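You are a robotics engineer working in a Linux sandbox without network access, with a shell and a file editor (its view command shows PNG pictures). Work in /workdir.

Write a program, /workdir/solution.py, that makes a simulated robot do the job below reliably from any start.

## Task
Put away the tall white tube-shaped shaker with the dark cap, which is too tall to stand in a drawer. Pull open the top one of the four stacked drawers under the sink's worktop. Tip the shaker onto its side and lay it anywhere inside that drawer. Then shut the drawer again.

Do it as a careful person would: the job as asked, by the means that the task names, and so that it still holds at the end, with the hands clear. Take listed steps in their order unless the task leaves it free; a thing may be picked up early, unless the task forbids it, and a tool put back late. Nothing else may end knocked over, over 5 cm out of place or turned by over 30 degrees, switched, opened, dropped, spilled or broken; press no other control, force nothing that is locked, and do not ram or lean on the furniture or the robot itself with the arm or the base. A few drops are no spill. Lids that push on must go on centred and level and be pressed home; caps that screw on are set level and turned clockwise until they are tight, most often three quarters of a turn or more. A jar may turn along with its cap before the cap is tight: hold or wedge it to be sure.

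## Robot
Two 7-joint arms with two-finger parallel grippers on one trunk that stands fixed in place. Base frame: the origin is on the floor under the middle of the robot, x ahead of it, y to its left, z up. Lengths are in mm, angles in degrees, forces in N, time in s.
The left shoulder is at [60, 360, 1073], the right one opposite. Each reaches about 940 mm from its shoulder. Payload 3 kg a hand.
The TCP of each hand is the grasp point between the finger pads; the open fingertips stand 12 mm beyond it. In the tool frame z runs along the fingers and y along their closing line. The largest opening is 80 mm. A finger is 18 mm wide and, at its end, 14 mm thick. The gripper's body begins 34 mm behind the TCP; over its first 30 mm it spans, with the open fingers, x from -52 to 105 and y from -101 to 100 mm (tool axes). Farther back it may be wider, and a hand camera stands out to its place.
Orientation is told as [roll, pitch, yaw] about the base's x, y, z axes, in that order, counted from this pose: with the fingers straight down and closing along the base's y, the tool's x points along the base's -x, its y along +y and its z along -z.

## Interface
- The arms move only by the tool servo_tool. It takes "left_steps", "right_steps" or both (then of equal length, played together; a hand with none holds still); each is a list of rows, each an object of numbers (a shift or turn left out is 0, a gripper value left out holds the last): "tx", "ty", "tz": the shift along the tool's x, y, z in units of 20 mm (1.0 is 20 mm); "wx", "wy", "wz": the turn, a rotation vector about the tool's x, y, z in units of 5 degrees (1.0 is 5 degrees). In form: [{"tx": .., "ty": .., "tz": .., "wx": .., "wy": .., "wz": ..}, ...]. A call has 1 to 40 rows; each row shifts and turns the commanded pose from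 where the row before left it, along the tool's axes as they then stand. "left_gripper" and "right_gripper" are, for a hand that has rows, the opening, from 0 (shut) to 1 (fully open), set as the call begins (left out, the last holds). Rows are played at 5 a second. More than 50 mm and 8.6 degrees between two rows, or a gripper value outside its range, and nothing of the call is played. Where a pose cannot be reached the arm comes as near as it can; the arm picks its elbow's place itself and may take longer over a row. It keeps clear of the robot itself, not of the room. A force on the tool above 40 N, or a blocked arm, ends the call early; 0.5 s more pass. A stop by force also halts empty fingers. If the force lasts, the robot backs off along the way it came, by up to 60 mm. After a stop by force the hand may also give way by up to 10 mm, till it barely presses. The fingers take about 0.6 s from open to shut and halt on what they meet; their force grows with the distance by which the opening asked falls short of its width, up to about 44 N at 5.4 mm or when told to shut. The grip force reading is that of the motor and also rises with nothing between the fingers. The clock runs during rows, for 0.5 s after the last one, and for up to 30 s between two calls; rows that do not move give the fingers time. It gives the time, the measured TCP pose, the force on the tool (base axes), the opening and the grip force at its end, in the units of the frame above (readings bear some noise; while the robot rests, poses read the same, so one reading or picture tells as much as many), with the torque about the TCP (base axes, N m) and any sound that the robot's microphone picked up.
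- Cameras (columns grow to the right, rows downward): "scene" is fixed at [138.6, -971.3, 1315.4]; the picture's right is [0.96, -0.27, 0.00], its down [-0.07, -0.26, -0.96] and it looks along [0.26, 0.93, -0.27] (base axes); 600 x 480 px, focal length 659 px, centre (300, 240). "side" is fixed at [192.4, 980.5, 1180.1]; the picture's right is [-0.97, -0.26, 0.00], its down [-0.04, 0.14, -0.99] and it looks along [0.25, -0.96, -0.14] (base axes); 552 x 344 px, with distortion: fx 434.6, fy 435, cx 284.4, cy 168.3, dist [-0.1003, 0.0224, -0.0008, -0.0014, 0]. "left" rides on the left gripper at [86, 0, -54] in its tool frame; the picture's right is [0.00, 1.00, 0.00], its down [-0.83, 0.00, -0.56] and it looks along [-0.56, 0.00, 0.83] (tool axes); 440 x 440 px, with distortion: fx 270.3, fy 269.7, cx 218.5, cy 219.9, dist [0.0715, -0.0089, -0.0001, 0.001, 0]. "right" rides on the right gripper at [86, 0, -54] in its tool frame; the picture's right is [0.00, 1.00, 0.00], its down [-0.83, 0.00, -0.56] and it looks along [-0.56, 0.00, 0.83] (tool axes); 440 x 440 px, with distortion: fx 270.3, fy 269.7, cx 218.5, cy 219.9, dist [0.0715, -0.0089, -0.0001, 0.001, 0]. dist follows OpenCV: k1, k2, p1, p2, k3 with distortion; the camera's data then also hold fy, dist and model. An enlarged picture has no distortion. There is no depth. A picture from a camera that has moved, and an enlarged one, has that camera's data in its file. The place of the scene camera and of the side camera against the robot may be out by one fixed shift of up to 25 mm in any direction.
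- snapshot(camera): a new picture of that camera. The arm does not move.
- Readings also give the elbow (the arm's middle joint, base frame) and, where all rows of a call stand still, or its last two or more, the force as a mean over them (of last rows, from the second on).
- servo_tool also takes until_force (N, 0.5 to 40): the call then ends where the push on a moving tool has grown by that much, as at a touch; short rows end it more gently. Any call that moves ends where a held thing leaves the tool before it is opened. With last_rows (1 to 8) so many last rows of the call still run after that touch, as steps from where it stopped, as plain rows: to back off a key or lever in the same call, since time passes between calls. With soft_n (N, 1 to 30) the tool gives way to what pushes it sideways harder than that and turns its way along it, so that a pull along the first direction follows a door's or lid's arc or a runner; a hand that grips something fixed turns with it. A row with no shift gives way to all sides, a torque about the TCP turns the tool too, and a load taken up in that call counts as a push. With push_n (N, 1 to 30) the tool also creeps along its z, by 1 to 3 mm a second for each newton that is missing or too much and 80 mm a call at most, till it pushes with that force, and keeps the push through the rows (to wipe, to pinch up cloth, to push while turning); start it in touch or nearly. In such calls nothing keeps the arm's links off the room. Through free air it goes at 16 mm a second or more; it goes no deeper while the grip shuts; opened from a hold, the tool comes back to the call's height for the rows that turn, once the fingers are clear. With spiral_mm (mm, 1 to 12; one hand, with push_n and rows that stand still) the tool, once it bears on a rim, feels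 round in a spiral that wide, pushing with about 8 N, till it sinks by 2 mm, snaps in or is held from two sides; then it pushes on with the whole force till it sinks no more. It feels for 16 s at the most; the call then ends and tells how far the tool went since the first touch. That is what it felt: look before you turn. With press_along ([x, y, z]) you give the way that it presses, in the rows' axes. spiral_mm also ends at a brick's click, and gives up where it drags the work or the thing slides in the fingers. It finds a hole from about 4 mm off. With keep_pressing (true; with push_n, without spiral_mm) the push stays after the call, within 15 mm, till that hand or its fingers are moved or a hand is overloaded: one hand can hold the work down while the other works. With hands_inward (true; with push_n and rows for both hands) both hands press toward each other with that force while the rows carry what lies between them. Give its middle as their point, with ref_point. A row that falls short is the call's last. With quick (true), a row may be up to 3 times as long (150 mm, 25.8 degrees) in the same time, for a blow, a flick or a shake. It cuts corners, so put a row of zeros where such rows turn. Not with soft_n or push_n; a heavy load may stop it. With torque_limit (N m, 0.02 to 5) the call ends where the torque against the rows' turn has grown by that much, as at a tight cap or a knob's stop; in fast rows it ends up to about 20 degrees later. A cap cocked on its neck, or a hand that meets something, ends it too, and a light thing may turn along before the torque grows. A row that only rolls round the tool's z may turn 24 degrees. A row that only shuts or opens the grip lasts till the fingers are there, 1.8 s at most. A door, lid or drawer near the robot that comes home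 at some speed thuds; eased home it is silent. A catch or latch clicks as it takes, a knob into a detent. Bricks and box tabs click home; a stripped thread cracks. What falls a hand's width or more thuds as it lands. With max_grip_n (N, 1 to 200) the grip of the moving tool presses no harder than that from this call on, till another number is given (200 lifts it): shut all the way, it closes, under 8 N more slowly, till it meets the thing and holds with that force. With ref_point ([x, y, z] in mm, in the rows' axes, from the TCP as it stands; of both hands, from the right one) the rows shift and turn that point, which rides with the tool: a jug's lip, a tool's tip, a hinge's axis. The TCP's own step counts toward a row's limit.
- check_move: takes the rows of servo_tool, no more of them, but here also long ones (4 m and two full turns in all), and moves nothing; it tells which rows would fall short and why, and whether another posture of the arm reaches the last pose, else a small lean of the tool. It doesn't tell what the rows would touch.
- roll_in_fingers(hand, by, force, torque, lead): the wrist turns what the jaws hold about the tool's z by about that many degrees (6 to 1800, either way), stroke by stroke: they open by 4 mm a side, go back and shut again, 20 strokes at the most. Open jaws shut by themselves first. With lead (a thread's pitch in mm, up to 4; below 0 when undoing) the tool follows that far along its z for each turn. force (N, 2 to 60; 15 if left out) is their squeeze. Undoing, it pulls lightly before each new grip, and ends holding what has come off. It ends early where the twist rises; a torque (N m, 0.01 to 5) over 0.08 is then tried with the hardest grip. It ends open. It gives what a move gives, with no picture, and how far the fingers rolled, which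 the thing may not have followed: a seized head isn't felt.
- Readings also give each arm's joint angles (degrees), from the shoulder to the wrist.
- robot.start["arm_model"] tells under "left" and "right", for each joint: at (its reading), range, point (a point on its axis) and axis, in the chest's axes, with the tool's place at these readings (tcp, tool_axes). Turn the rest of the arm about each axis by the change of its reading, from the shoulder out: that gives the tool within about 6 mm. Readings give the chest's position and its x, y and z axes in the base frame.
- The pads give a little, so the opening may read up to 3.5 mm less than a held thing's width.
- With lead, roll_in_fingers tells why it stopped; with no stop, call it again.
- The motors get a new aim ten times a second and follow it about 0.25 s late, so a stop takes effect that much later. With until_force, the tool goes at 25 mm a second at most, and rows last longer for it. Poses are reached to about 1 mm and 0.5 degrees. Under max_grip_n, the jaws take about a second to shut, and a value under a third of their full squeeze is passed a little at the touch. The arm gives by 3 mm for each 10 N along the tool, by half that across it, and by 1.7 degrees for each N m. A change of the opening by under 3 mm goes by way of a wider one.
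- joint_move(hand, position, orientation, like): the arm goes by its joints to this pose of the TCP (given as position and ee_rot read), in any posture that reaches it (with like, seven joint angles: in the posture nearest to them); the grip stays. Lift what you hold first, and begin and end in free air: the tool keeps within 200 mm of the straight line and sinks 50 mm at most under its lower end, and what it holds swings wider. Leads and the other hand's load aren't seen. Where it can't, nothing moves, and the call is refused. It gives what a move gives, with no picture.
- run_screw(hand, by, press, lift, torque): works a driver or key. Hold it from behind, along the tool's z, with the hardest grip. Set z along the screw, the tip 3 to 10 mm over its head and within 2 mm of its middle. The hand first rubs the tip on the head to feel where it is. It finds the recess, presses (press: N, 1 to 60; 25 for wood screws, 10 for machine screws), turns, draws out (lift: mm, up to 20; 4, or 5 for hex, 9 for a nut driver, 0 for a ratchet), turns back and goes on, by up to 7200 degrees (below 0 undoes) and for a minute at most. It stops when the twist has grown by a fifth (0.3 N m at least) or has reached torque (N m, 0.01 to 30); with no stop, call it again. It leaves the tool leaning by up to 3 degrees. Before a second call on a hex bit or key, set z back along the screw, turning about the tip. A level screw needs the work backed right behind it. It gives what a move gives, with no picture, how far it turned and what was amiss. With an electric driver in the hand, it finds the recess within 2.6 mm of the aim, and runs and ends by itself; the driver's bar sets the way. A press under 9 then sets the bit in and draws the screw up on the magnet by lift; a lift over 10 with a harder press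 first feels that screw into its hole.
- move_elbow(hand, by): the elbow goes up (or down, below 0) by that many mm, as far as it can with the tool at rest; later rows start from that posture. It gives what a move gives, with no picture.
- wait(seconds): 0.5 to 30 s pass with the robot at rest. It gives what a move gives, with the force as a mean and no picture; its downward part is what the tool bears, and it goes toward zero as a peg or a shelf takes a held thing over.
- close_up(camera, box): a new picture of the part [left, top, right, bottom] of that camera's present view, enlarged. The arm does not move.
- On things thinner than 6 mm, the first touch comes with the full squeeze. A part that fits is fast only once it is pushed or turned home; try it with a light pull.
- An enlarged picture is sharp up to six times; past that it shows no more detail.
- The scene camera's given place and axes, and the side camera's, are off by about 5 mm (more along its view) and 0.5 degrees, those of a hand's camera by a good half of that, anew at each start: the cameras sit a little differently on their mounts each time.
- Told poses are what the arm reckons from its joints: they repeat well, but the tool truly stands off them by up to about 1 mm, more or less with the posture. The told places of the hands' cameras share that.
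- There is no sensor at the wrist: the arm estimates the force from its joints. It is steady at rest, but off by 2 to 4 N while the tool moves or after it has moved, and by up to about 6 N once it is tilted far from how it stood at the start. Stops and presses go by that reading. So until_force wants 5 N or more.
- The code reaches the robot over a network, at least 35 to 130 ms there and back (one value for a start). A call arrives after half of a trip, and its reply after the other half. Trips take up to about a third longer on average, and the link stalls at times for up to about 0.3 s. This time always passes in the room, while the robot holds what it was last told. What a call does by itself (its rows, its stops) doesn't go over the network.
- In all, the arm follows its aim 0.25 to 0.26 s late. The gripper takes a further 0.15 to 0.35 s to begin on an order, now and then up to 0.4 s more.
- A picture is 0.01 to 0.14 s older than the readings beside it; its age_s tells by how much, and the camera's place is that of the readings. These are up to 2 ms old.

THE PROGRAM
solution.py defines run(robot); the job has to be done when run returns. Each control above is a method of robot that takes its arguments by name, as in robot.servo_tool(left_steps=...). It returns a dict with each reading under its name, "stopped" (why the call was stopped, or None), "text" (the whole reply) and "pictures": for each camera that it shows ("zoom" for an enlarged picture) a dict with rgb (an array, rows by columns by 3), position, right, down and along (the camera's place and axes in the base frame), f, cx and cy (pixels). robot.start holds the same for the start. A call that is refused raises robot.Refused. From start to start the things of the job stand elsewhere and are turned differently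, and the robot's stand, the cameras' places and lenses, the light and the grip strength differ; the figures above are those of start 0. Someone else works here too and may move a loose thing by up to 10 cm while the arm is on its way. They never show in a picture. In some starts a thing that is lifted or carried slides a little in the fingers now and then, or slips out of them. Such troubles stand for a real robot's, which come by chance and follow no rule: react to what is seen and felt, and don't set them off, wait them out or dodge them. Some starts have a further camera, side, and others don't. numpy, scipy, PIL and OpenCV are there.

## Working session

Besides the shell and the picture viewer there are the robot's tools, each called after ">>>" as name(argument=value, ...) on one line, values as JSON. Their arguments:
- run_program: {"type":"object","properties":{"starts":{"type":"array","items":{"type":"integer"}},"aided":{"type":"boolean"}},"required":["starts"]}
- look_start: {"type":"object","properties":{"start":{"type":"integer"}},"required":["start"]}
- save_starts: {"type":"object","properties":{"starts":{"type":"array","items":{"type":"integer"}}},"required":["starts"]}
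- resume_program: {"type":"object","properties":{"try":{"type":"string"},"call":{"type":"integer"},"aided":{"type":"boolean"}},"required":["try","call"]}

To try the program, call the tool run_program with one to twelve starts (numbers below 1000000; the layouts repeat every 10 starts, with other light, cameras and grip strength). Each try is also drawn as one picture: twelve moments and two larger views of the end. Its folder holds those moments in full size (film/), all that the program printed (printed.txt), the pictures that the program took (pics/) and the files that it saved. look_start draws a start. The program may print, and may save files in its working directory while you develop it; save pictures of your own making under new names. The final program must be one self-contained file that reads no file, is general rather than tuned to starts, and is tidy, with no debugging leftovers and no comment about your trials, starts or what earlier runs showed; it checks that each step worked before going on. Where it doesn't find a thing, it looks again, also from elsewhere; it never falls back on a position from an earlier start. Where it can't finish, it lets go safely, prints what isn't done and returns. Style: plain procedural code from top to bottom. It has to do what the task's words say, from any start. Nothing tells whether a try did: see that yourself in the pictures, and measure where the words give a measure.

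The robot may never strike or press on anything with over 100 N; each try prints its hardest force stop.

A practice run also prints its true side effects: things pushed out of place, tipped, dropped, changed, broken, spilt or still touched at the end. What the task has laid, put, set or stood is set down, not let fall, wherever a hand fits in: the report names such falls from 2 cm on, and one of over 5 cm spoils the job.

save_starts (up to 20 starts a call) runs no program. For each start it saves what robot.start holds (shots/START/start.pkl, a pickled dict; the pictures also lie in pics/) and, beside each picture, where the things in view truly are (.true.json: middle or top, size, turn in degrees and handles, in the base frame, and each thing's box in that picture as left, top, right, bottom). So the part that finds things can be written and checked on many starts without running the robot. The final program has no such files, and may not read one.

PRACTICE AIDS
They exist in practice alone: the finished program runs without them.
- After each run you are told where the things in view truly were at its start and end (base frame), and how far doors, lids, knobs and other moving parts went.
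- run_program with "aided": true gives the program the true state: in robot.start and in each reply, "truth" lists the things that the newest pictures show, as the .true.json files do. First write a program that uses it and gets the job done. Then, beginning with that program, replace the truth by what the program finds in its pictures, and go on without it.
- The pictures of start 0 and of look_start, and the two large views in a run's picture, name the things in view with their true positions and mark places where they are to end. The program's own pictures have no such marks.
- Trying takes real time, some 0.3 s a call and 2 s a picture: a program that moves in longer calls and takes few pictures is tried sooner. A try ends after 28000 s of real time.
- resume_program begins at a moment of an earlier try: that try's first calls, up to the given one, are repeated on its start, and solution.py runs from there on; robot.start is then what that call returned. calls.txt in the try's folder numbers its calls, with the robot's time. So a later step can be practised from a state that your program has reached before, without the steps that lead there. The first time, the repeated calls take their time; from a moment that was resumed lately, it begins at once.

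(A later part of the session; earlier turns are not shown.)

>>> run_program(starts=[1,2,3,4,5,6,7,8,9], aided=true)

```text
start 1: the program ran to its end; ended at 190 s after 114 calls; force stops 0; side effects: none; picture: runs/006_start1/film.png
truly, at the start (base frame, mm): top sink unit drawer middle [875.0, -178.0, 778.0], slid to 0.0 (shut 0.0, open 475.0); garlic powder shaker middle [906.0, 27.0, 994.0], turned 41.0 degrees; garlic shaker flip lid middle [907.0, 26.0, 1084.0], turned to -0.0 degrees (shut 0.0, open 135.0); garlic shaker cap middle [906.0, 27.0, 1071.0], turned 41.0 degrees
truly, at the end (base frame, mm): top sink unit drawer middle [875.0, -178.0, 778.0], slid to 0.0 (shut 0.0, open 475.0); garlic powder shaker middle [803.0, -279.0, 786.0], turned 141.0 degrees
truly, parts that move: top sink unit drawer slides from 0 (shut) to 475 (open) mm: 0 at the start, 0 to 299.2 on the way, 0 at the end; garlic shaker flip lid turns from 0 (shut) to 135 (open) degrees: -0 at the start, -0 to -0 on the way, 0 at the end; second sink unit drawer slides from 0 (shut) to 475 (open) mm: 0 at the start, 0 to 0 on the way, 0 at the end; third sink unit drawer slides from 0 (shut) to 475 (open) mm: 0 at the start, 0 to 0 on the way, 0 at the end
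nob [ 1.9 -0.3 -0.2] 34.3 [0.7, -0.1, -5.7]
10.5 slid 150.6 None 34.3 [-2.7, 1.8, -8.0] [-0.16, -0.8, 0.1]
10.8 plan a viewpoint 989 (np.float64(18.01906657031025), 'left', np.int64(9)) [ 39.8 -49.1 -22.4 126.5 -11.1  88.9 -27.8] True
10.8 leg left [ 52.6  18.2  21.6 125.1 -82.3  89.8 -30.4] [-0.4 -0.1  0.5  0.   0.   0.1  0.1] 147.5 None
10.8 leg left [ 45.4   4.9   6.8 120.1 -64.3  88.5 -31.5] [-6.6 -0.1  6.7  0.1 -0.4  0.2  0.3] 148.8 None
10.8 leg left [ 38.2  -8.3  -8.1 115.1 -46.2  87.1 -32.5] [-1.3 -0.   1.2 -0.1  0.3  0.   0.1] 150.7 None
10.8 leg left [ 39.  -28.7 -15.3 120.8 -28.7  88.  -30.2] [-1.4 -0.   1.1  0.4  0.3 -0.6 -0.3] 152.1 None
10.8 leg left [ 39.8 -49.1 -22.4 126.5 -11.1  88.9 -27.8] [-1.4  0.4  0.8  0.1  0.6 -0.2 -0.8] 154.1 None
11.7 plan the knob 536 (np.float64(21.972657173339922), 'right', np.int64(6)) [  79.6   32.   -28.7  156.  -129.2   71.1 -166.9] True
11.7 leg right [ 49.2 -33.7 -16.2 144.1 -63.2  78.8 -64. ] [-2.9  0.3  2.2  0.3  0.7 -1.3 -0.5] 157.2 None
11.7 leg right [ 59.3 -11.8 -20.4 148.  -85.2  76.2 -98.3] [-2.9  0.2  2.9  0.1  0.3 -0.5  0. ] 158.8 None
11.7 leg right [  69.5   10.1  -24.5  152.  -107.2   73.7 -132.6] [-3.3  0.1  3.3 -0.1 -0.1  0.9  0. ] 160.3 None
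11.7 leg right [  79.6   32.   -28.7  156.  -129.2   71.1 -166.9] [-0.4 -0.1  0.4  0.1 -0.1  0.3 -0.1] 161.8 None
11.7 stage 150.6 0 [ 1.   0.  -0.2] [-0.2 -0.  -1. ]
11.7 knob [ 1.8 -0.4 -0.5] 34.3 [3.6, -3.4, -2.2]
11.7 slid 24.9 None 34.3 [-0.2, -6.0, -3.0] [0.39, -0.34, 0.54]
11.7 home -0.1 stopped in row 12 (right hand): the force on the tool changed by as much as was asked; the commanded pose now lies on the row's line, as far along as the tool got 34.3 [1.4, -6.0, -2.1]
12.1 plan a viewpoint 260 (np.float64(19.3369362008728), 'right', np.int64(7)) [ 63.7 -61.6 -22.3 137.7 -53.7  96.1 -18.7] True
12.1 leg right [  67.6   22.6  -24.3  139.9 -131.6   67.9 -140.5] [-0.7 -0.1  0.7 -0.  -0.1  0.4  0.1] 182.8 None
12.1 leg right [  67.6    2.8  -13.3  144.8 -119.7   75.8 -115. ] [ 3.1 -0.2 -3.2  0.2 -0.1 -0.3  0.2] 184.1 None
12.1 leg right [  63.7  -11.7  -14.5  142.8 -102.5   80.1  -89.8] [-2.9  0.1  2.7  0.1  0.3 -0.6  0. ] 185.6 None
12.1 leg right [ 59.9 -26.1 -15.7 140.7 -85.3  84.3 -64.7] [-2.8  0.2  2.3  0.   0.6 -1.2  0. ] 186.9 None
12.1 leg right [ 61.8 -43.9 -19.  139.2 -69.5  90.2 -41.7] [-3.9  0.6  2.3  0.3  1.6 -2.6 -0.7] 188.2 None
12.1 leg right [ 63.7 -61.6 -22.3 137.7 -53.7  96.1 -18.7] [-4.   1.1  1.4  0.6  1.9 -2.8 -1.7] 189.5 None

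start 2: the program ran to its end; ended at 113 s after 73 calls; force stops 0; side effects: none; picture: runs/006_start2/film.png
truly, at the start (base frame, mm): top sink unit drawer middle [851.0, 669.0, 778.0], slid to 0.0 (shut 0.0, open 475.0); garlic powder shaker middle [767.0, 503.0, 994.0], turned 32.0 degrees; garlic shaker flip lid middle [768.0, 502.0, 1084.0], turned to -0.0 degrees (shut 0.0, open 135.0); garlic shaker cap middle [767.0, 503.0, 1071.0], turned 32.0 degrees
truly, at the end (base frame, mm): top sink unit drawer middle [851.0, 669.0, 778.0], slid to 0.1 (shut 0.0, open 475.0); garlic powder shaker middle [812.0, 641.0, 786.0], turned 89.0 degrees
truly, parts that move: top sink unit drawer slides from 0 (shut) to 475 (open) mm: 0 at the start, 0 to 299.1 on the way, 0.1 at the end; garlic shaker flip lid turns from 0 (shut) to 135 (open) degrees: -0 at the start, -0 to -0 on the way, 0 at the end; second sink unit drawer slides from 0 (shut) to 475 (open) mm: 0 at the start, 0 to 0 on the way, 0 at the end; third sink unit drawer slides from 0 (shut) to 475 (open) mm: 0 at the start, 0 to 0 on the way, 0 at the end
e row's line, as far along as the tool got [ 0.2  0.4 -1. ] 53.0 [2.0, 1.1, 0.3] [-0.16, 0.0, 0.05]
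5.9 [{'name': 'garlic powder shaker', 'centre': [602.0, 414.0, 786.0], 'size': [54.0, 54.0, 168.0], 'yaw': 89.0, 'tilt': 90, 'foot_top_z': [750.0, 822.0]}, {'name': 'garlic shaker cap', 'centre': [525.0, 413.0, 786.0], 'size': [52.0, 52.0, 22.0], 'yaw': 89.0, 'tilt': 90, 'foot_top_z': [752.0, 820.0]}]
5.9 [{'name': 'garlic powder shaker', 'centre': [601.0, 430.0, 786.0], 'size': [54.0, 54.0, 168.0], 'yaw': 89.0, 'tilt': 90, 'foot_top_z': [752.0, 819.0]}, {'name': 'garlic shaker cap', 'centre': [524.0, 429.0, 785.0], 'size': [52.0, 52.0, 22.0], 'yaw': 89.0, 'tilt': 90, 'foot_top_z': [754.0, 817.0]}]
6.2 plan a viewpoint 1553 (np.float64(7.500384965818166), 'left', np.int64(9)) [ 10.1 -37.6 -15.1 122.1 -10.2  92.4  26.6] True
6.2 leg left [  9.9 -15.5 -15.3 124.9  -4.1  69.1   9.7] [-1.3  0.   1.4  0.   0.2 -0.2  0.1] 77.8 None
6.2 leg left [ 10.1 -37.6 -15.1 122.1 -10.2  92.4  26.6] [-1.5  0.   1.1  0.3  0.4 -0.5 -0.5] 79.2 None
6.8 plan the knob 645 (np.float64(14.665679432856422), 'left', np.int64(70)) [ 45.3  38.6   1.7 141.8 -88.3  91.1  30.4] True
6.8 leg left [ 15.2 -19.9  -6.9 126.1 -25.3  90.7  29.4] [-1.6  0.2  1.5 -0.2  0.3  0.1 -0.4] 81.1 None
6.8 leg left [ 21.7  -2.2   0.3 129.9 -40.9  89.5  32.7] [-3.2  0.1  3.2  0.  -0.1  0.  -0.2] 82.4 None
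6.8 leg left [ 35.7  19.7   5.7 145.  -70.8  88.8  35.6] [-0.3  0.   0.4  0.  -0.2  0.3 -0.1] 83.8 None
6.8 leg left [ 45.3  38.6   1.7 141.8 -88.3  91.1  30.4] [ 0.1 -0.  -0.  -0.1  0.   0.  -0.3] 85.1 None
6.8 stage 298.8 0 [0.7 0.7 0. ] [-0.4  0.4  0.9]
6.9 knob [ 1.5  1.2 -0.6] 34.3 [3.3, -5.3, 0.7]
6.9 slid 24.7 None 34.3 [-1.6, -5.9, -4.2] [-0.18, -0.26, 0.15]
6.9 home 0.0 stopped in row 12 (left hand): the force on the tool changed by as much as was asked; the commanded pose now lies on the row's line, as far along as the tool got 34.3 [1.5, -5.2, -1.9]
7.2 plan a viewpoint 1298 (np.float64(12.742546691308522), 'left', np.int64(11)) [ 24.6 -33.3 -11.6 122.3 -36.8 103.3   9.1] True
7.2 leg left [  26.2   30.1  -11.5  128.7 -100.1   83.3   28. ] [ 0.3 -0.1 -0.5  0.1 -0.2 -0.3  0.1] 109.2 None
7.2 leg left [ 22.5  11.  -13.4 127.9 -80.7  89.7  27.1] [ 0.8 -0.1 -0.9  0.   0.1 -0.2 -0.2] 110.5 None
7.2 leg left [ 18.8  -8.1 -15.3 127.  -61.3  96.1  26.2] [ 1.2 -0.2 -1.2  0.1  0.   0.1 -0.1] 111.8 None
7.2 leg left [ 24.6 -33.3 -11.6 122.3 -36.8 103.3   9.1] [ 0.8 -0.1 -0.5  0.2 -0.3  0.2  0. ] 113.3 None

start 3: the program ran to its end; ended at 184 s after 108 calls; force stops 0; side effects: none; picture: runs/006_start3/film.png
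truly, at the start (base frame, mm): top sink unit drawer middle [725.0, -129.0, 778.0], slid to 0.0 (shut 0.0, open 475.0); garlic powder shaker middle [856.0, 213.0, 994.0], turned 70.0 degrees; garlic shaker flip lid middle [857.0, 213.0, 1084.0], turned to -0.0 degrees (shut 0.0, open 135.0); garlic shaker cap middle [856.0, 213.0, 1071.0], turned 70.0 degrees; lid middle [888.0, -230.0, 993.0], turned 90.0 degrees; mustard jar middle [888.0, -230.0, 953.0], turned 90.0 degrees
truly, at the end (base frame, mm): top sink unit drawer middle [725.0, -129.0, 778.0], slid to 0.0 (shut 0.0, open 475.0); garlic powder shaker middle [663.0, -189.0, 786.0], turned 140.0 degrees
truly, parts that move: top sink unit drawer slides from 0 (shut) to 475 (open) mm: 0 at the start, 0 to 298.7 on the way, 0 at the end; garlic shaker flip lid turns from 0 (shut) to 135 (open) degrees: -0 at the start, -0 to -0 on the way, 0 at the end; second sink unit drawer slides from 0 (shut) to 475 (open) mm: 0 at the start, 0 to 0 on the way, 0 at the end; third sink unit drawer slides from 0 (shut) to 475 (open) mm: 0 at the start, 0 to 0 on the way, 0 at the end; tap lever turns from 0 (shut) to 40 (open) degrees: -0 at the start, -0 to -0 on the way, -0 at the end; tap spout turns from 0 (shut) to 60 (open) degrees: 0 at the start, 0 to 0 on the way, 0 at the end
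True
8.5 leg left [ 40.5 -36.5 -19.8 137.1 -21.1  80.4 -42.6] [-2.9  0.4  2.1  0.1  1.5 -0.5 -1.2] 119.5 None
8.5 leg left [ 65.3 -28.3  -1.4 140.  -50.9  57.3 -41.8] [ 0.1 -0.1 -0.   0.   0.2  0.2 -0. ] 121.2 None
8.5 leg left [ 72.5  -4.2   3.3 136.4 -58.   52.8 -40.2] [-4.  -0.2  3.9  0.1  0.3 -0.3 -0.2] 123.5 None
8.5 leg left [ 79.7  19.8   8.  132.8 -65.2  48.3 -38.5] [-1.6 -0.   1.6  0.1 -0.9  0.4  0.5] 125.0 None
8.5 stage 298.9 149.5 [ 0.6 -0.  -0.8] [ 0.8 -0.   0.6]
8.5 knob [2.3 0.6 0.3] 34.3 [-2.4, -1.5, 0.4]
8.5 slid 150.6 None 34.3 [-7.0, 3.8, 4.9] [0.25, -0.56, -0.04]
8.9 plan a viewpoint 937 (np.float64(13.744451050543764), 'left', np.int64(11)) [ 65.2 -74.  -20.5 144.4 -49.6  87.9 -39.7] True
8.9 leg left [ 72.7  -5.3   3.8 138.8 -77.3  51.4 -43.7] [-3.1 -0.2  2.9  0.1  0.6 -0.4 -0.6] 145.1 None
8.9 leg left [ 65.9 -39.8 -11.1 139.2 -57.1  69.1 -38.4] [-3.   0.3  1.9  0.1  1.4 -1.4 -0.9] 147.0 None
8.9 leg left [ 65.2 -74.  -20.5 144.4 -49.6  87.9 -39.7] [-27.5   7.    8.7   2.6  17.8 -16.1 -15.8] 148.8 None
9.6 plan the knob 87 (np.float64(40.30719971105899), 'left', np.int64(82)) [ 95.2  40.4 -10.4 122.2 -87.4  73.2 -18.4] True
9.6 leg left [ 47.1 -44.4 -13.1 147.2 -56.3  79.3 -42.1] [-2.7  0.4  1.7 -0.   1.2 -1.3 -1. ] 150.9 None
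9.6 leg left [ 55.8 -24.8  -0.3 143.6 -67.9  73.3 -38. ] [-0.9  0.1  0.9 -0.   0.1 -0.   0.1] 152.2 None
9.6 leg left [ 75.5   7.8  -5.3 132.9 -77.6  73.3 -28.2] [-7.1  0.   7.3 -0.1 -0.6  1.   0.2] 154.0 None
9.6 leg left [ 95.2  40.4 -10.4 122.2 -87.4  73.2 -18.4] [ 1.3 -0.1 -1.4  0.2  0.3 -0.9  0.1] 155.7 None
9.6 stage 150.6 0 [ 1.  -0.  -0.2] [0.2 0.  1. ]
9.6 knob [2.1 0.5 0.3] 34.3 [-2.2, -0.5, -3.3]
9.6 slid 26.3 None 34.3 [-5.1, 3.2, 0.6] [-0.2, 0.02, -0.41]
9.6 home 0.1 stopped in row 12 (left hand): the force on the tool changed by as much as was asked; the commanded pose now lies on the row's line, as far along as the tool got 34.3 [-8.2, 1.3, -1.9]
10.0 plan a viewpoint 840 (np.float64(15.900315055388164), 'left', np.int64(9)) [ 82.6 -67.3 -34.6 123.2 -34.3 108.1  -7.2] True
10.0 leg left [ 89.9  23.  -19.5 120.7 -86.7  71.8 -17.9] [-2.5 -0.6  2.6  0.2 -0.9  0.6  0.1] 178.4 None
10.0 leg left [ 94.7  -0.3 -20.5 127.4 -73.2  79.2 -17.8] [-6.7 -0.2  6.5  0.2 -0.1 -0.2 -0.2] 180.0 None
10.0 leg left [ 94.2 -33.7 -29.1 125.9 -60.2  93.5 -22. ] [-5.2  1.5  3.3  0.2  1.9 -2.3 -1.4] 181.8 None
10.0 leg left [ 82.6 -67.3 -34.6 123.2 -34.3 108.1  -7.2] [-11.9   6.7   1.8   1.2   6.4  -6.   -8.2] 183.4 None

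start 4: the program ran to its end; ended at 190 s after 119 calls; force stops 0; side effects: none; picture: runs/006_start4/film.png
truly, at the start (base frame, mm): top sink unit drawer middle [775.0, -179.0, 778.0], slid to 0.0 (shut 0.0, open 475.0); garlic powder shaker middle [889.0, 70.0, 994.0], turned 36.0 degrees; garlic shaker flip lid middle [890.0, 69.0, 1084.0], turned to -0.0 degrees (shut 0.0, open 135.0); garlic shaker cap middle [889.0, 70.0, 1071.0], turned 36.0 degrees; lid middle [909.0, -280.0, 993.0], turned 90.0 degrees; mustard jar middle [909.0, -280.0, 953.0], turned 90.0 degrees
truly, at the end (base frame, mm): top sink unit drawer middle [775.0, -179.0, 778.0], slid to 0.1 (shut 0.0, open 475.0); garlic powder shaker middle [711.0, -186.0, 786.0], turned 141.0 degrees
truly, parts that move: top sink unit drawer slides from 0 (shut) to 475 (open) mm: 0 at the start, 0 to 297.5 on the way, 0.1 at the end; garlic shaker flip lid turns from 0 (shut) to 135 (open) degrees: -0 at the start, -0 to -0 on the way, 0 at the end; second sink unit drawer slides from 0 (shut) to 475 (open) mm: 0 at the start, 0 to 0 on the way, 0 at the end; third sink unit drawer slides from 0 (shut) to 475 (open) mm: 0 at the start, 0 to 0 on the way, 0 at the end
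.1] [-0.5 -0.   0.5 -0.1  0.1 -0.  -0.4] 144.2 None
8.6 leg left [ 45.1  -1.3  13.  125.6 -78.   67.4 -17.6] [-3.9  0.1  3.9 -0.1 -0.1  0.1  0.1] 146.3 None
8.6 leg left [ 39.7 -18.4   3.  124.3 -55.2  79.7 -27.1] [ 0.7  0.1 -0.5 -0.1 -0.2  0.3  0.1] 147.6 None
8.6 leg left [ 42.2 -34.4 -10.4 125.3 -34.2  86.  -29. ] [-2.3  0.2  1.5  0.2  0.9 -0.6 -0.9] 149.6 None
8.6 leg left [ 44.7 -50.4 -23.8 126.3 -13.1  92.3 -30.9] [ 1.5 -0.5 -0.6 -0.  -0.9  0.2  1.1] 150.8 None
9.4 plan the knob 134 (np.float64(31.94484569392273), 'left', np.int64(149)) [  30.9   62.8   50.4  118.3 -132.9  109.3 -184.4] True
9.4 leg left [ 44.3 -27.3  -7.4 126.6 -29.9  95.9 -49.9] [ 0.1  0.1  0.  -0.  -0.2  0.2  0.1] 153.0 None
9.4 leg left [ 42.4  -3.7   9.6 126.9 -45.8  99.3 -69.9] [ 0.8  0.1 -0.7 -0.  -0.1  0.1 -0.2] 154.4 None
9.4 leg left [ 39.8  13.3  26.4 128.3 -67.7 104.8 -92. ] [-0.   0.1 -0.  -0.1 -0.   0.2 -0.1] 155.7 None
9.4 leg left [  37.2   30.4   43.3  129.7  -89.6  110.4 -114.1] [ 1.7 -0.7 -1.9 -0.2  0.9 -1.   0.1] 157.0 None
9.4 leg left [  35.1   41.2   45.7  125.9 -104.   110.  -137.6] [ 2.7 -1.3 -2.9 -0.4  1.6 -1.6  0.4] 158.3 None
9.4 leg left [  33.    52.    48.   122.1 -118.4  109.7 -161. ] [ 3.6 -2.7 -3.7 -0.5  3.  -3.   1.6] 159.6 None
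9.4 leg left [  30.9   62.8   50.4  118.3 -132.9  109.3 -184.4] [ 4.2 -4.  -4.2 -0.7  4.7 -3.7  2.5] 160.8 None
9.4 stage 150.2 0 [ 1.  -0.1 -0.2] [-0.2 -0.5 -0.9]
9.5 knob [2.3 0.6 0.1] 34.3 [0.4, -1.2, 0.0]
9.5 slid 25.0 None 34.3 [1.9, -2.1, 4.1] [0.12, 0.33, 0.1]
9.5 home -0.1 stopped in row 12 (left hand): the force on the tool changed by as much as was asked; the commanded pose now lies on the row's line, as far along as the tool got 34.3 [0.1, -1.6, 4.3]
9.8 plan a viewpoint 197 (np.float64(24.69736425698053), 'left', np.int64(9)) [ 41.2 -49.3 -22.1 126.5 -11.2  91.7 -33.1] True
9.8 leg left [  45.3   41.6   26.5  117.2 -118.4   86.8 -165.6] [ 2.  -0.7 -2.2 -0.   1.  -1.4  0.3] 182.6 None
9.8 leg left [  60.3   26.4   16.8  127.8 -102.8   86.4 -145.1] [ 0.1 -0.1 -0.2 -0.   0.2 -0.3  0.1] 183.8 None
9.8 leg left [  58.8    8.1    5.8  131.4  -78.9   81.6 -115.2] [-1.8 -0.   1.8  0.  -0.1  0.1  0.4] 185.3 None
9.8 leg left [ 57.4 -10.1  -5.3 134.9 -55.   76.8 -85.3] [-0.9  0.   0.9  0.1  0.2 -0.2  0.1] 186.7 None
9.8 leg left [ 49.3 -29.7 -13.7 130.7 -33.1  84.3 -59.2] [-3.   0.4  2.4  0.1  1.  -0.6 -0.9] 188.2 None
9.8 leg left [ 41.2 -49.3 -22.1 126.5 -11.2  91.7 -33.1] [-0.8  0.2  0.3  0.   0.5 -0.3 -0.5] 189.6 None

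start 5: the program ran to its end; ended at 122 s after 74 calls; force stops 0; side effects: none; picture: runs/006_start5/film.png
truly, at the start (base frame, mm): top sink unit drawer middle [851.0, 669.0, 778.0], slid to 0.0 (shut 0.0, open 475.0); garlic powder shaker middle [767.0, 795.0, 994.0], turned 78.0 degrees
truly, at the end (base frame, mm): top sink unit drawer middle [851.0, 669.0, 778.0], slid to 0.1 (shut 0.0, open 475.0); garlic powder shaker middle [812.0, 624.0, 786.0], turned -88.0 degrees
truly, parts that move: top sink unit drawer slides from 0 (shut) to 475 (open) mm: 0 at the start, 0 to 298 on the way, 0.1 at the end; second sink unit drawer slides from 0 (shut) to 475 (open) mm: 0 at the start, 0 to 0 on the way, 0 at the end; third sink unit drawer slides from 0 (shut) to 475 (open) mm: 0 at the start, 0 to 0 on the way, 0 at the end; garlic shaker flip lid turns from 0 (shut) to 135 (open) degrees: -0 at the start, -0 to -0 on the way, -0 at the end
 the row's line, as far along as the tool got [ 1.5  0.7 -1.7] 53.0 [0.0, -0.8, 0.6] [0.14, -0.11, 0.14]
6.0 [{'name': 'garlic powder shaker', 'centre': [602.0, 414.0, 786.0], 'size': [54.0, 54.0, 168.0], 'yaw': -89.0, 'tilt': 90, 'foot_top_z': [753.0, 819.0]}, {'name': 'garlic shaker cap', 'centre': [526.0, 413.0, 786.0], 'size': [52.0, 52.0, 22.0], 'yaw': -89.0, 'tilt': 90, 'foot_top_z': [754.0, 817.0]}]
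6.1 [{'name': 'garlic powder shaker', 'centre': [601.0, 414.0, 786.0], 'size': [54.0, 54.0, 168.0], 'yaw': -88.0, 'tilt': 90, 'foot_top_z': [752.0, 819.0]}, {'name': 'garlic shaker cap', 'centre': [524.0, 413.0, 786.0], 'size': [52.0, 52.0, 22.0], 'yaw': -88.0, 'tilt': 90, 'foot_top_z': [754.0, 817.0]}]
6.5 plan a viewpoint 1603 (np.float64(6.4142018763190505), 'left', np.int64(8)) [-17.1 -41.3   3.4 126.5  -1.5  80.8  15.2] True
6.5 leg left [-17.1 -17.5   7.5 127.3  -1.6  63.3   5.5] [-1.2 -0.   1.2 -0.1  0.5  0.  -0.5] 82.7 None
6.5 leg left [-17.1 -41.3   3.4 126.5  -1.5  80.8  15.2] [ 0.2  0.1 -0.  -0.  -0.1 -0.2  0.1] 84.1 None
7.3 plan the knob 505 (np.float64(16.596799173713805), 'left', np.int64(70)) [ 44.6  38.6   2.2 141.8 -88.6  91.4  30.4] True
7.3 leg left [ -7.6 -30.6   9.1 130.1 -20.5  80.   19.9] [-0.2 -0.1  0.1  0.1  0.1 -0.1 -0.2] 87.0 None
7.3 leg left [  1.8 -20.   14.9 133.7 -39.4  79.4  24.5] [-0.4 -0.   0.3  0.1 -0.  -0.  -0. ] 88.2 None
7.3 leg left [ 32.3   4.8  11.  141.3 -71.3  81.2  29.4] [-7.4  0.2  7.6 -0.1 -0.3  0.8  0.3] 90.0 None
7.3 leg left [ 44.6  38.6   2.2 141.8 -88.6  91.4  30.4] [ 0.1  0.1 -0.1 -0.1  0.2  0.  -0. ] 91.7 None
7.3 stage 297.8 0 [0.7 0.7 0. ] [-0.4  0.4  0.9]
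7.3 knob [ 1.7  1.3 -0.6] 34.3 [-0.3, 0.2, 1.9]
7.3 slid 24.3 None 34.3 [-1.2, -3.4, 2.9] [0.01, -0.06, 0.4]
7.3 home -0.4 stopped in row 12 (left hand): the force on the tool changed by as much as was asked; the commanded pose now lies on the row's line, as far along as the tool got 34.3 [1.6, -3.1, 1.8]
7.7 plan a viewpoint 1284 (np.float64(12.596812853414548), 'left', np.int64(11)) [ 24.2 -33.2 -11.4 122.4 -36.6 103.2   8.9] True
7.7 leg left [ 26.7  28.    3.4 119.2 -98.2  80.   19. ] [ 0.5  0.1 -0.6 -0.1  0.3 -0.2 -0.3] 117.0 None
7.7 leg left [ 26.6  10.3  -1.3 121.3 -81.4  84.5  17.7] [-2.7  0.1  2.9 -0.1 -0.4  0.4  0.1] 119.1 None
7.7 leg left [ 26.5  -7.5  -6.  123.4 -64.7  89.1  16.3] [-5.7  0.1  5.5 -0.   0.4 -0.7 -0.1] 120.3 None
7.7 leg left [ 24.2 -33.2 -11.4 122.4 -36.6 103.2   8.9] [-0.9  0.   0.6  0.   0.4 -0.3 -0.3] 121.8 None

start 6: the program ran to its end; ended at 134 s after 79 calls; force stops 0; side effects: none; picture: runs/006_start6/film.png
truly, at the start (base frame, mm): top sink unit drawer middle [1075.0, -129.0, 778.0], slid to 0.0 (shut 0.0, open 475.0); garlic powder shaker middle [898.0, 24.0, 994.0], turned -22.0 degrees; garlic shaker flip lid middle [898.0, 23.0, 1084.0], turned to -0.0 degrees (shut 0.0, open 135.0); garlic shaker cap middle [898.0, 24.0, 1071.0], turned -22.0 degrees
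truly, at the end (base frame, mm): top sink unit drawer middle [1075.0, -129.0, 778.0], slid to 0.0 (shut 0.0, open 475.0); garlic powder shaker middle [1001.0, -76.0, 786.0], turned -40.0 degrees
truly, parts that move: top sink unit drawer slides from 0 (shut) to 475 (open) mm: 0 at the start, 0 to 298.3 on the way, 0 at the end; garlic shaker flip lid turns from 0 (shut) to 135 (open) degrees: -0 at the start, -0 to -0 on the way, 0 at the end; second sink unit drawer slides from 0 (shut) to 475 (open) mm: 0 at the start, 0 to 0 on the way, 0 at the end; third sink unit drawer slides from 0 (shut) to 475 (open) mm: 0 at the start, 0 to 0 on the way, 0 at the end
w': -40.0, 'tilt': 90, 'foot_top_z': [750.0, 823.0]}]
6.0 [{'name': 'garlic powder shaker', 'centre': [702.0, -76.0, 786.0], 'size': [54.0, 54.0, 168.0], 'yaw': -40.0, 'tilt': 90, 'foot_top_z': [748.0, 823.0]}, {'name': 'garlic shaker cap', 'centre': [752.0, -17.0, 785.0], 'size': [52.0, 52.0, 22.0], 'yaw': -40.0, 'tilt': 90, 'foot_top_z': [749.0, 822.0]}]
6.4 plan a viewpoint 1300 (np.float64(17.602262165026627), 'left', np.int64(9)) [ 21.7 -45.5 -14.4 127.5  -3.1  82.5 -26.4] True
6.4 leg left [ 25.4  21.2   4.1  76.8  -8.4  77.6 -70.3] [ 0.3  0.  -0.4 -0.1  0.1  0.2 -0. ] 90.2 None
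6.4 leg left [ 23.6 -12.2  -5.1 102.1  -5.8  80.1 -48.3] [-4.   0.2  3.4 -0.1  1.1  0.  -0.9] 92.8 None
6.4 leg left [ 21.7 -45.5 -14.4 127.5  -3.1  82.5 -26.4] [-1.   0.1  0.6  0.1  0.7 -0.2 -0.5] 94.5 None
7.1 plan the knob 634 (np.float64(19.101107472721377), 'right', np.int64(85)) [  75.9   60.5  -19.5  132.1 -111.3   98.7   17.2] True
7.1 leg right [ 61.9 -30.7 -20.1 137.2 -68.5  90.7  -5.9] [-0.9  0.1  0.6 -0.1  0.6 -0.3 -0.3] 97.1 None
7.1 leg right [ 66.5  -0.3 -19.9 135.5 -82.8  93.4   1.8] [-5.3  0.1  5.3 -0.2  0.2  0.   0. ] 98.8 None
7.1 leg right [ 71.2  30.1 -19.7 133.8 -97.1  96.    9.5] [-1.6 -0.5  1.7  0.2 -0.5  0.7  0.1] 100.5 None
7.1 leg right [  75.9   60.5  -19.5  132.1 -111.3   98.7   17.2] [-0.3  0.   0.3 -0.   0.   0.4  0.1] 102.1 None
7.1 stage 299.1 0 [ 0.9 -0.   0.3] [-0.3 -0.   0.9]
7.1 knob [1.1 0.8 0.2] 34.3 [0.5, 3.7, 1.2]
7.1 slid 23.8 None 34.3 [-1.5, -1.5, 4.7] [-0.44, 0.16, -0.06]
7.1 home 0.2 stopped in row 11 (right hand): the force on the tool changed by as much as was asked; the commanded pose now lies on the row's line, as far along as the tool got 34.3 [-4.5, -1.9, 4.5]
7.4 plan a viewpoint 839 (np.float64(18.775006510738848), 'right', np.int64(9)) [ 52.  -53.2 -30.  125.1 -24.4  89.3   0.7] True
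7.4 leg right [  58.6   59.2  -24.7   88.2 -118.1   77.8    8.8] [ 0.2 -0.  -0.2 -0.1  0.3 -0.2 -0.2] 126.8 None
7.5 leg right [  66.4   40.7  -17.4   92.2 -104.6   81.4   11.4] [ 0.1 -0.1 -0.2  0.2 -0.2 -0.1  0.1] 128.2 None
7.5 leg right [ 65.2  14.7 -18.1  96.1 -84.3  79.9   9.4] [-2.7 -0.4  3.1  0.1 -0.6  0.4 -0.2] 129.7 None
7.5 leg right [ 64.  -11.2 -18.8  99.9 -64.   78.4   7.5] [-4.7  0.   3.9  0.3  0.9 -1.  -0.5] 131.3 None
7.5 leg right [ 58.  -32.2 -24.4 112.5 -44.2  83.9   4.1] [-1.   0.1  0.5  0.2  0.4 -0.5 -0.3] 132.7 None
7.5 leg right [ 52.  -53.2 -30.  125.1 -24.4  89.3   0.7] [-1.4  0.7  0.6  0.1  0.8 -0.4 -0.9] 134.1 None

start 7: the program ran to its end; ended at 189 s after 120 calls; force stops 0; side effects: none; picture: runs/006_start7/film.png
truly, at the start (base frame, mm): top sink unit drawer middle [775.0, -178.0, 778.0], slid to 0.0 (shut 0.0, open 475.0); garlic powder shaker middle [755.0, 147.0, 994.0], turned 123.0 degrees; garlic shaker flip lid middle [756.0, 148.0, 1084.0], turned to -0.0 degrees (shut 0.0, open 135.0); garlic shaker cap middle [755.0, 147.0, 1071.0], turned 123.0 degrees; lid middle [750.0, -86.0, 993.0], turned 90.0 degrees; mustard jar middle [750.0, -86.0, 953.0], turned 90.0 degrees
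truly, at the end (base frame, mm): top sink unit drawer middle [775.0, -178.0, 778.0], slid to 0.0 (shut 0.0, open 475.0); garlic powder shaker middle [724.0, -203.0, 786.0], turned -140.0 degrees
truly, parts that move: top sink unit drawer slides from 0 (shut) to 475 (open) mm: 0 at the start, 0 to 297.9 on the way, 0 at the end; garlic shaker flip lid turns from 0 (shut) to 135 (open) degrees: -0 at the start, -0 to -0 on the way, 0 at the end; second sink unit drawer slides from 0 (shut) to 475 (open) mm: 0 at the start, 0 to 0 on the way, 0 at the end; third sink unit drawer slides from 0 (shut) to 475 (open) mm: 0 at the start, 0 to 0 on the way, 0 at the end
] [-0.27, 0.37, -0.35]
8.6 plan a viewpoint 901 (np.float64(17.511455317011592), 'left', np.int64(9)) [ 46.4 -50.9 -24.5 126.3 -14.1  92.6 -29.9] True
8.6 leg left [ 61.4   2.4  11.9 138.8 -87.3  63.8   0.1] [-3.7 -0.1  3.6  0.2 -0.4 -0.2  0.2] 148.0 None
8.6 leg left [ 58.7 -11.7  -0.5 141.7 -67.9  67.9  -7.1] [-2.7  0.   2.6 -0.   0.6 -0.5 -0.2] 149.2 None
8.6 leg left [ 56.1 -25.9 -12.8 144.6 -48.4  72.  -14.3] [-2.5  0.2  2.2  0.3  0.5 -0.9 -0.4] 150.4 None
8.6 leg left [ 46.4 -50.9 -24.5 126.3 -14.1  92.6 -29.9] [ 0.8 -0.4 -0.3 -0.1 -0.5  0.2  0.4] 151.9 None
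9.5 plan the knob 127 (np.float64(26.45374974839306), 'left', np.int64(149)) [  79.5   43.6   -0.2  115.2 -101.5   76.2 -170.6] True
9.5 leg left [ 59.6 -43.8 -27.4 132.1 -17.7  86.8 -51.3] [-1.8  0.8  1.1 -0.   1.1 -0.4 -1.6] 154.1 None
9.5 leg left [ 71.9 -36.4 -29.9 138.  -20.9  80.7 -73.2] [-3.2  1.   2.5  0.2  1.6 -0.6 -1.7] 155.3 None
9.5 leg left [ 72.8 -21.9 -19.3 140.1 -31.6  86.1 -95.2] [-2.3  0.3  2.2  0.2  0.5 -0.5 -0.5] 156.6 None
9.5 leg left [  73.7   -7.4   -8.6  142.2  -42.4   91.5 -117.2] [ 2.4  0.2 -2.4 -0.2 -0.2  0.3  0.2] 157.8 None
9.5 leg left [  76.6   18.1   -4.4  128.7  -72.    83.8 -143.9] [ 1.2  0.3 -1.3 -0.3  0.4 -0.1 -0.3] 159.3 None
9.5 leg left [  79.5   43.6   -0.2  115.2 -101.5   76.2 -170.6] [ 0.1  0.2 -0.  -0.2  0.   0.3  0.2] 160.8 None
9.5 stage 149.4 0 [ 1.  -0.1 -0.1] [-0.2 -0.5 -0.9]
9.5 knob [ 1.4 -0.4 -0.3] 34.3 [-2.0, 2.8, 3.4]
9.5 slid 24.3 None 34.3 [-4.3, 5.0, 3.7] [0.34, 0.27, -0.01]
9.5 home -0.7 stopped in row 12 (left hand): the force on the tool changed by as much as was asked; the commanded pose now lies on the row's line, as far along as the tool got 34.3 [-3.1, 6.8, 3.1]
10.1 plan a viewpoint 245 (np.float64(21.58257083363289), 'left', np.int64(11)) [ 41.5 -68.  -13.6 146.8 -34.8  71.6 -50.5] True
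10.1 leg left [  69.3   27.8   -2.3  118.4  -95.2   64.9 -153.1] [-0.1 -0.1  0.1  0.2  0.1 -0.1 -0.1] 182.6 None
10.1 leg left [  69.2    8.     3.3  131.8  -77.1   68.5 -133.4] [ 1.   0.  -1.1  0.   0.  -0.2  0.1] 183.9 None
10.1 leg left [  62.    -9.6   -0.6  136.2  -64.6   65.2 -114.5] [ 1.7  0.1 -1.6 -0.  -0.3  0.4  0.4] 185.3 None
10.1 leg left [ 54.8 -27.2  -4.5 140.7 -52.   61.9 -95.5] [-0.4  0.1  0.3  0.   0.2 -0.2  0.1] 186.7 None
10.1 leg left [ 48.2 -47.6  -9.1 143.7 -43.4  66.8 -73. ] [-0.2 -0.1  0.2  0.1  0.   0.   0. ] 188.0 None
10.1 leg left [ 41.5 -68.  -13.6 146.8 -34.8  71.6 -50.5] [-1.6  0.2  0.6  0.2  1.2 -0.9 -1. ] 189.4 None

start 8: the program ran to its end; ended at 154 s after 93 calls; force stops 0; side effects: none; picture: runs/006_start8/film.png
truly, at the start (base frame, mm): top sink unit drawer middle [705.0, -250.0, 778.0], slid to 0.0 (shut 0.0, open 475.0); garlic powder shaker middle [834.0, -139.0, 994.0], turned -39.0 degrees; lid middle [715.0, -205.0, 993.0], turned 45.0 degrees; mustard jar middle [715.0, -205.0, 953.0], turned 45.0 degrees; garlic shaker flip lid middle [834.0, -140.0, 1084.0], turned to -0.0 degrees (shut 0.0, open 135.0); garlic shaker cap middle [834.0, -139.0, 1071.0], turned -39.0 degrees
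truly, at the end (base frame, mm): top sink unit drawer middle [705.0, -250.0, 778.0], slid to 0.2 (shut 0.0, open 475.0); garlic powder shaker middle [754.0, -122.0, 786.0], turned -89.0 degrees; lid middle [715.0, -205.0, 993.0], turned 45.0 degrees
truly, parts that move: top sink unit drawer slides from 0 (shut) to 475 (open) mm: 0 at the start, 0 to 253.1 on the way, 0.2 at the end; garlic shaker flip lid turns from 0 (shut) to 135 (open) degrees: -0 at the start, -0 to -0 on the way, 0 at the end; second sink unit drawer slides from 0 (shut) to 475 (open) mm: 0 at the start, 0 to 0 on the way, 0 at the end; third sink unit drawer slides from 0 (shut) to 475 (open) mm: 0 at the start, 0 to 0 on the way, 0 at the end
ot_top_z': [752.0, 820.0]}, {'name': 'garlic shaker cap', 'centre': [498.0, 58.0, 786.0], 'size': [52.0, 52.0, 22.0], 'yaw': -89.0, 'tilt': 90, 'foot_top_z': [753.0, 818.0]}]
9.4 [{'name': 'garlic powder shaker', 'centre': [575.0, 57.0, 786.0], 'size': [54.0, 54.0, 168.0], 'yaw': -89.0, 'tilt': 90, 'foot_top_z': [752.0, 819.0]}, {'name': 'garlic shaker cap', 'centre': [498.0, 57.0, 785.0], 'size': [52.0, 52.0, 22.0], 'yaw': -89.0, 'tilt': 90, 'foot_top_z': [754.0, 817.0]}]
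9.7 plan a viewpoint 1478 (np.float64(11.99911068580134), 'right', np.int64(10)) [ 45.8 -49.2 -39.7 122.6   0.1  90.1  13.4] True
9.7 leg right [ 47.4 -15.1 -21.5 116.8  -2.4  68.   31.2] [-3.2  0.3  2.9  0.   0.7  0.  -0.4] 113.4 None
9.7 leg right [ 45.8 -49.2 -39.7 122.6   0.1  90.1  13.4] [-2.6  1.6  1.1  0.1  1.7 -0.  -1.9] 115.2 None
10.4 plan the knob 236 (np.float64(43.279521109582035), 'left', np.int64(101)) [  3.6  75.6   0.  123.4  90.  134.5 -67.8] True
10.4 leg left [  5.1 -25.2 -10.  134.9  26.9  92.8 -57.9] [ 0.7 -0.  -0.7  0.1 -0.2 -0.1  0.2] 117.5 None
10.4 leg left [  5.7  -3.6 -15.4 141.4  38.4  99.5 -59.3] [-0.   0.1 -0.  -0.   0.2  0.1  0.1] 118.9 None
10.4 leg left [  4.   16.8 -15.9 140.5  51.6 107.1 -66.3] [-0.6  0.1  0.6  0.   0.1 -0.1 -0.1] 120.3 None
10.4 leg left [  2.3  37.3 -16.4 139.5  64.8 114.7 -73.2] [-1.3 -0.2  1.2  0.1 -0.4 -0.6 -0.1] 121.7 None
10.4 leg left [  2.9  56.5  -8.2 131.5  77.4 124.6 -70.5] [ 0.9  0.1 -0.6 -0.2  0.1  0.6 -0.2] 123.1 None
10.4 leg left [  3.6  75.6   0.  123.4  90.  134.5 -67.8] [-0.9  0.1  0.5  0.1 -0.5 -0.7 -0.1] 124.4 None
10.4 stage 252.9 0 [ 0.2 -0.7  0.7] [-0.8  0.3  0.6]
10.4 knob [ 1.  -0.5 -0.7] 34.2 [2.6, 0.9, 3.4]
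10.4 slid 25.3 None 33.9 [3.6, 6.2, 1.7] [-0.15, -0.92, -0.33]
10.4 home -0.7 stopped in row 12 (left hand): the force on the tool changed by as much as was asked; the commanded pose now lies on the row's line, as far along as the tool got 33.9 [2.5, -0.9, 3.7]
11.1 plan a viewpoint 1295 (np.float64(16.64559111446184), 'left', np.int64(7)) [ -9.9 -26.7  -3.  115.3  28.1 113.7 -35. ] True
11.1 leg left [  5.6  55.1  -2.6 103.2  85.4 107.9 -41.9] [-0.2 -0.3  0.2  0.5  0.2 -0.4  0.1] 147.9 None
11.1 leg left [ -4.1  28.8  -1.4 107.1  68.4 112.1 -38.2] [-0.5 -0.1  0.6  0.1 -0.2 -0.3  0.1] 149.4 None
11.1 leg left [-13.8   2.6  -0.2 110.9  51.5 116.3 -34.5] [ 5.4  0.1 -5.4 -0.1  0.2  0.  -0.3] 151.8 None
11.1 leg left [ -9.9 -26.7  -3.  115.3  28.1 113.7 -35. ] [ 1.1 -0.  -0.7  0.2 -0.2 -0.4  0.4] 153.4 None

start 9: the program ran to its end; ended at 141 s after 81 calls; force stops 0; side effects: none; picture: runs/006_start9/film.png
truly, at the start (base frame, mm): top sink unit drawer middle [925.0, -128.0, 778.0], slid to 0.0 (shut 0.0, open 475.0); garlic powder shaker middle [898.0, 173.0, 994.0], turned -93.0 degrees; garlic shaker flip lid middle [897.0, 173.0, 1084.0], turned to -0.0 degrees (shut 0.0, open 135.0); garlic shaker cap middle [898.0, 173.0, 1071.0], turned -93.0 degrees; lid middle [900.0, -193.0, 993.0], turned 90.0 degrees; mustard jar middle [900.0, -193.0, 953.0], turned 90.0 degrees
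truly, at the end (base frame, mm): top sink unit drawer middle [925.0, -128.0, 778.0], slid to -0.0 (shut 0.0, open 475.0); garlic powder shaker middle [855.0, -131.0, 786.0], turned -40.0 degrees
truly, parts that move: top sink unit drawer slides from 0 (shut) to 475 (open) mm: 0 at the start, 0 to 298.8 on the way, -0 at the end; garlic shaker flip lid turns from 0 (shut) to 135 (open) degrees: -0 at the start, -0 to -0 on the way, 0 at the end; second sink unit drawer slides from 0 (shut) to 475 (open) mm: 0 at the start, 0 to 0 on the way, 0 at the end; third sink unit drawer slides from 0 (shut) to 475 (open) mm: 0 at the start, 0 to 0 on the way, 0 at the end
54.0, 54.0, 168.0], 'yaw': -40.0, 'tilt': 90, 'foot_top_z': [748.0, 823.0]}, {'name': 'garlic shaker cap', 'centre': [606.0, -72.0, 785.0], 'size': [52.0, 52.0, 22.0], 'yaw': -40.0, 'tilt': 90, 'foot_top_z': [749.0, 822.0]}]
7.4 plan a viewpoint 1302 (np.float64(14.301404684474425), 'left', np.int64(11)) [ 14.8 -61.1  -0.5 146.6 -19.2  61.9 -54.1] True
7.4 leg left [ 18.5   3.4  20.  108.  -19.6  61.3 -67.8] [-2.3 -0.1  2.2  0.2  0.  -0.2 -0. ] 93.2 None
7.4 leg left [ 16.6 -28.9   9.8 127.3 -19.4  61.6 -60.9] [-0.9 -0.2  0.6  0.2  0.5 -0.3 -0.5] 95.1 None
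7.4 leg left [ 14.8 -61.1  -0.5 146.6 -19.2  61.9 -54.1] [ 0.1 -0.1  0.   0.1 -0.1 -0.   0.1] 96.8 None
8.0 plan the knob 197 (np.float64(22.252912881301416), 'right', np.int64(6)) [ 105.1   32.1  -30.6  158.1 -105.5   66.2 -169.6] True
8.1 leg right [ 65.7 -42.4 -21.6 143.2 -61.4  83.7 -51.5] [-2.1  0.4  1.3  0.1  0.9 -0.9 -0.6] 100.0 None
8.1 leg right [ 75.5 -23.8 -23.8 147.  -72.4  79.4 -81.1] [-3.9  0.5  3.4  0.2  0.7 -1.4 -0.1] 101.5 None
8.1 leg right [  85.4   -5.2  -26.1  150.7  -83.4   75.  -110.6] [-4.2  0.2  4.1  0.   0.1 -0.3 -0.3] 103.0 None
8.1 leg right [  95.2   13.5  -28.3  154.4  -94.5   70.6 -140.1] [-3.5 -0.4  3.5 -0.  -0.   0.9 -0.3] 104.5 None
8.1 leg right [ 105.1   32.1  -30.6  158.1 -105.5   66.2 -169.6] [-2.  -0.6  1.7  0.3 -0.7  1.4 -0.4] 106.0 None
8.1 stage 298.4 0 [ 1.   0.  -0.2] [-0.2 -0.  -1. ]
8.1 knob [ 2.3 -0.8 -0.6] 34.3 [-0.7, -3.6, 1.0]
8.1 slid 25.3 None 34.3 [-0.4, -7.7, 1.6] [-0.06, 0.09, 0.69]
8.1 home -0.3 stopped in row 12 (right hand): the force on the tool changed by as much as was asked; the commanded pose now lies on the row's line, as far along as the tool got 34.3 [-3.5, -8.3, 1.8]
8.4 plan a viewpoint 244 (np.float64(22.665633355980532), 'right', np.int64(6)) [ 59.1 -67.8 -21.  141.1 -49.3  82.2 -22.7] True
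8.4 leg right [  77.6   31.6  -35.9  122.  -122.5   48.5 -144.3] [-1.2 -0.6  1.3  0.3 -0.6  0.5 -0.1] 131.3 None
8.4 leg right [  82.3   11.7  -30.1  122.6 -106.1   48.6 -122.1] [-2.8 -0.3  2.9  0.1 -0.6  0.3 -0.2] 133.5 None
8.4 leg right [ 77.   -6.8 -27.1 127.9 -97.1  58.4 -97.8] [-0.1  0.1  0.2 -0.1  0.3 -0.2 -0.4] 135.6 None
8.4 leg right [ 71.8 -25.3 -24.1 133.3 -88.   68.1 -73.4] [ 0.1 -0.1 -0.2 -0.   0.  -0.1  0.1] 137.0 None
8.5 leg right [ 65.4 -46.6 -22.6 137.2 -68.7  75.1 -48.1] [-0.6  0.1  0.3  0.1  0.4 -0.6 -0. ] 138.4 None
8.5 leg right [ 59.1 -67.8 -21.  141.1 -49.3  82.2 -22.7] [-34.9   7.4  14.2   3.1  24.9 -17.9 -20.2] 140.3 None
```

```bash
cd /workdir && for n in 1 2 3 4 5 6 7 8 9; do echo "== $n"; grep -E "grasp|gripped|lifted|in hand|laid|moved|Trouble|was" runs/006_start$n/printed.txt | grep -v "home\|leg" | cut -c1-200 | sed 's/stopped in row.*got/STOP/'; done; du -sh runs
```

```text
== 1
6.6 grasp left 280.0 1.0 0.0 90.0 [1.  0.2 0. ]
6.6 gripped 52.4 [1.8, 0.8, -7.8] [0.25, -1.02, -0.33]
6.6 lifted None 52.4 [1.9, 0.7, -9.9] [0.38, -1.17, -0.33]
8.6 in hand [-90.   -0.1   0.5] [100.    0.2   1.3] planned [-90.1  -0.    2.7] [100.   0.   0.]
8.6 laid STOP [-0.8 -1.4 -0.9] 52.4 [0.0, -
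== 2
3.0 grasp left 320.0 1.0 0.0 90.0 [0.6 0.8 0. ]
3.1 gripped 53.0 [0.9, -5.3, 0.6] [-0.21, -0.47, 0.2]
3.1 lifted None 53.0 [3.2, -4.8, -0.4] [-0.16, -0.37, 0.21]
5.9 in hand [-90.8  -0.4   3.6] [100.   -0.3  -0.9] planned [-90.2   0.3   3.1] [100.    0.3  -0.6]
5.9 laid STOP [ 0.2  0.4 -1. ] 53.0 [2.0, 1
== 3
4.6 grasp left 300.0 1.0 0.0 90.0 [0.8 0.6 0. ]
4.7 gripped 51.0 [-2.8, -2.3, -2.7] [0.01, -0.37, -0.22]
4.7 lifted None 51.0 [-3.0, -2.5, -3.9] [0.01, -0.35, -0.28]
7.4 in hand [-89.4  -0.3   4. ] [100.    0.5  -1.1] planned [-89.7  -0.2   2.3] [100.    0.2  -0. ]
7.5 laid STOP [-0.5 -0.9 -0.2] 51.0 [-2.5, 
== 4
5.5 grasp left 290.0 1.0 0.0 90.0 [0.9 0.4 0. ]
5.6 gripped 52.8 [-0.7, -3.1, -0.2] [0.2, 0.24, 0.37]
5.6 lifted None 52.8 [1.0, -1.9, -0.6] [0.28, 0.24, 0.18]
7.1 in hand [-90.1  -1.7   0.1] [100.    1.5   0.5] planned [-90.2  -1.1   1.8] [100.    0.5   0.5]
7.2 laid STOP [ 0.4 -0.9 -1.9] 52.5 [0.7, -
== 5
2.9 grasp left 330.0 1.0 0.0 90.0 [0.4 0.9 0. ]
2.9 gripped 53.0 [1.2, -1.6, 2.9] [-0.04, 0.01, 0.31]
2.9 lifted None 53.0 [0.6, -2.0, 1.2] [-0.1, -0.13, 0.38]
6.0 in hand [-90.2   0.8   0.2] [100.   -0.5   0.2] planned [-89.8   1.1   1.7] [100.   -0.3  -0.1]
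6.0 laid STOP [ 1.5  0.7 -1.7] 53.0 [0.0, -
== 6
3.0 grasp left 280.0 1.0 0.0 90.0 [1.  0.2 0. ]
3.1 gripped 51.2 [2.1, 1.0, 1.2] [-0.19, -0.21, -0.05]
3.1 lifted None 51.2 [3.1, 0.7, -0.7] [0.12, -0.35, -0.06]
5.9 in hand [-88.5  -0.1   1.6] [100.   -0.2   0.2] planned [-89.2   0.3   2.1] [100.  -0.  -0.]
5.9 laid STOP [ 0.7  0.1 -0.7] 51.2 [0.1, 0
== 7
5.6 grasp left 270.0 1.0 0.0 90.0 [1.  0.1 0. ]
5.6 gripped 52.7 [-0.6, 2.4, 3.4] [0.2, 0.18, -0.35]
5.6 lifted None 52.2 [-0.3, 1.0, 2.2] [0.29, 0.17, -0.29]
7.1 in hand [-110.8    0.7   -0.8] [100.    0.2   0.5] planned [-90.6  -0.6   1.8] [100.  -0.  -0.]
7.1 laid STOP [ 1.3 -0.4 -0.6] 52.0 [0.6, 1
== 8
7.9 grasp right 210.0 1.0 6.0 120.0 [ 0.6 -0.8 -0.1]
7.9 gripped 53.1 [-0.1, -3.8, 3.1] [0.15, 0.35, -0.16]
7.9 lifted None 53.1 [0.4, -4.0, 0.7] [0.18, 0.33, -0.14]
9.3 in hand [-118.    -0.6   15.2] [ 99.4   0.5 -10.8] planned [-118.4   -0.8   15. ] [ 99.4   0.6 -11. ]
9.3 laid STOP [ 0.2  1.3 -1.1] 53.1 [-0.4,
== 9
3.8 grasp left 290.0 1.0 0.0 90.0 [0.9 0.4 0. ]
3.9 gripped 52.5 [-0.4, 0.0, 1.2] [0.17, 0.08, 0.12]
3.9 lifted None 52.5 [-0.8, 0.6, -0.5] [0.3, -0.03, -0.03]
7.0 in hand [-90.   -0.4   2.3] [100.    0.    0.2] planned [-90.1   0.5   1.7] [100.    0.1   0.2]
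7.0 laid STOP [ 0.3 -0.5 -0.8] 52.5 [0.6, 1
230M	runs
```

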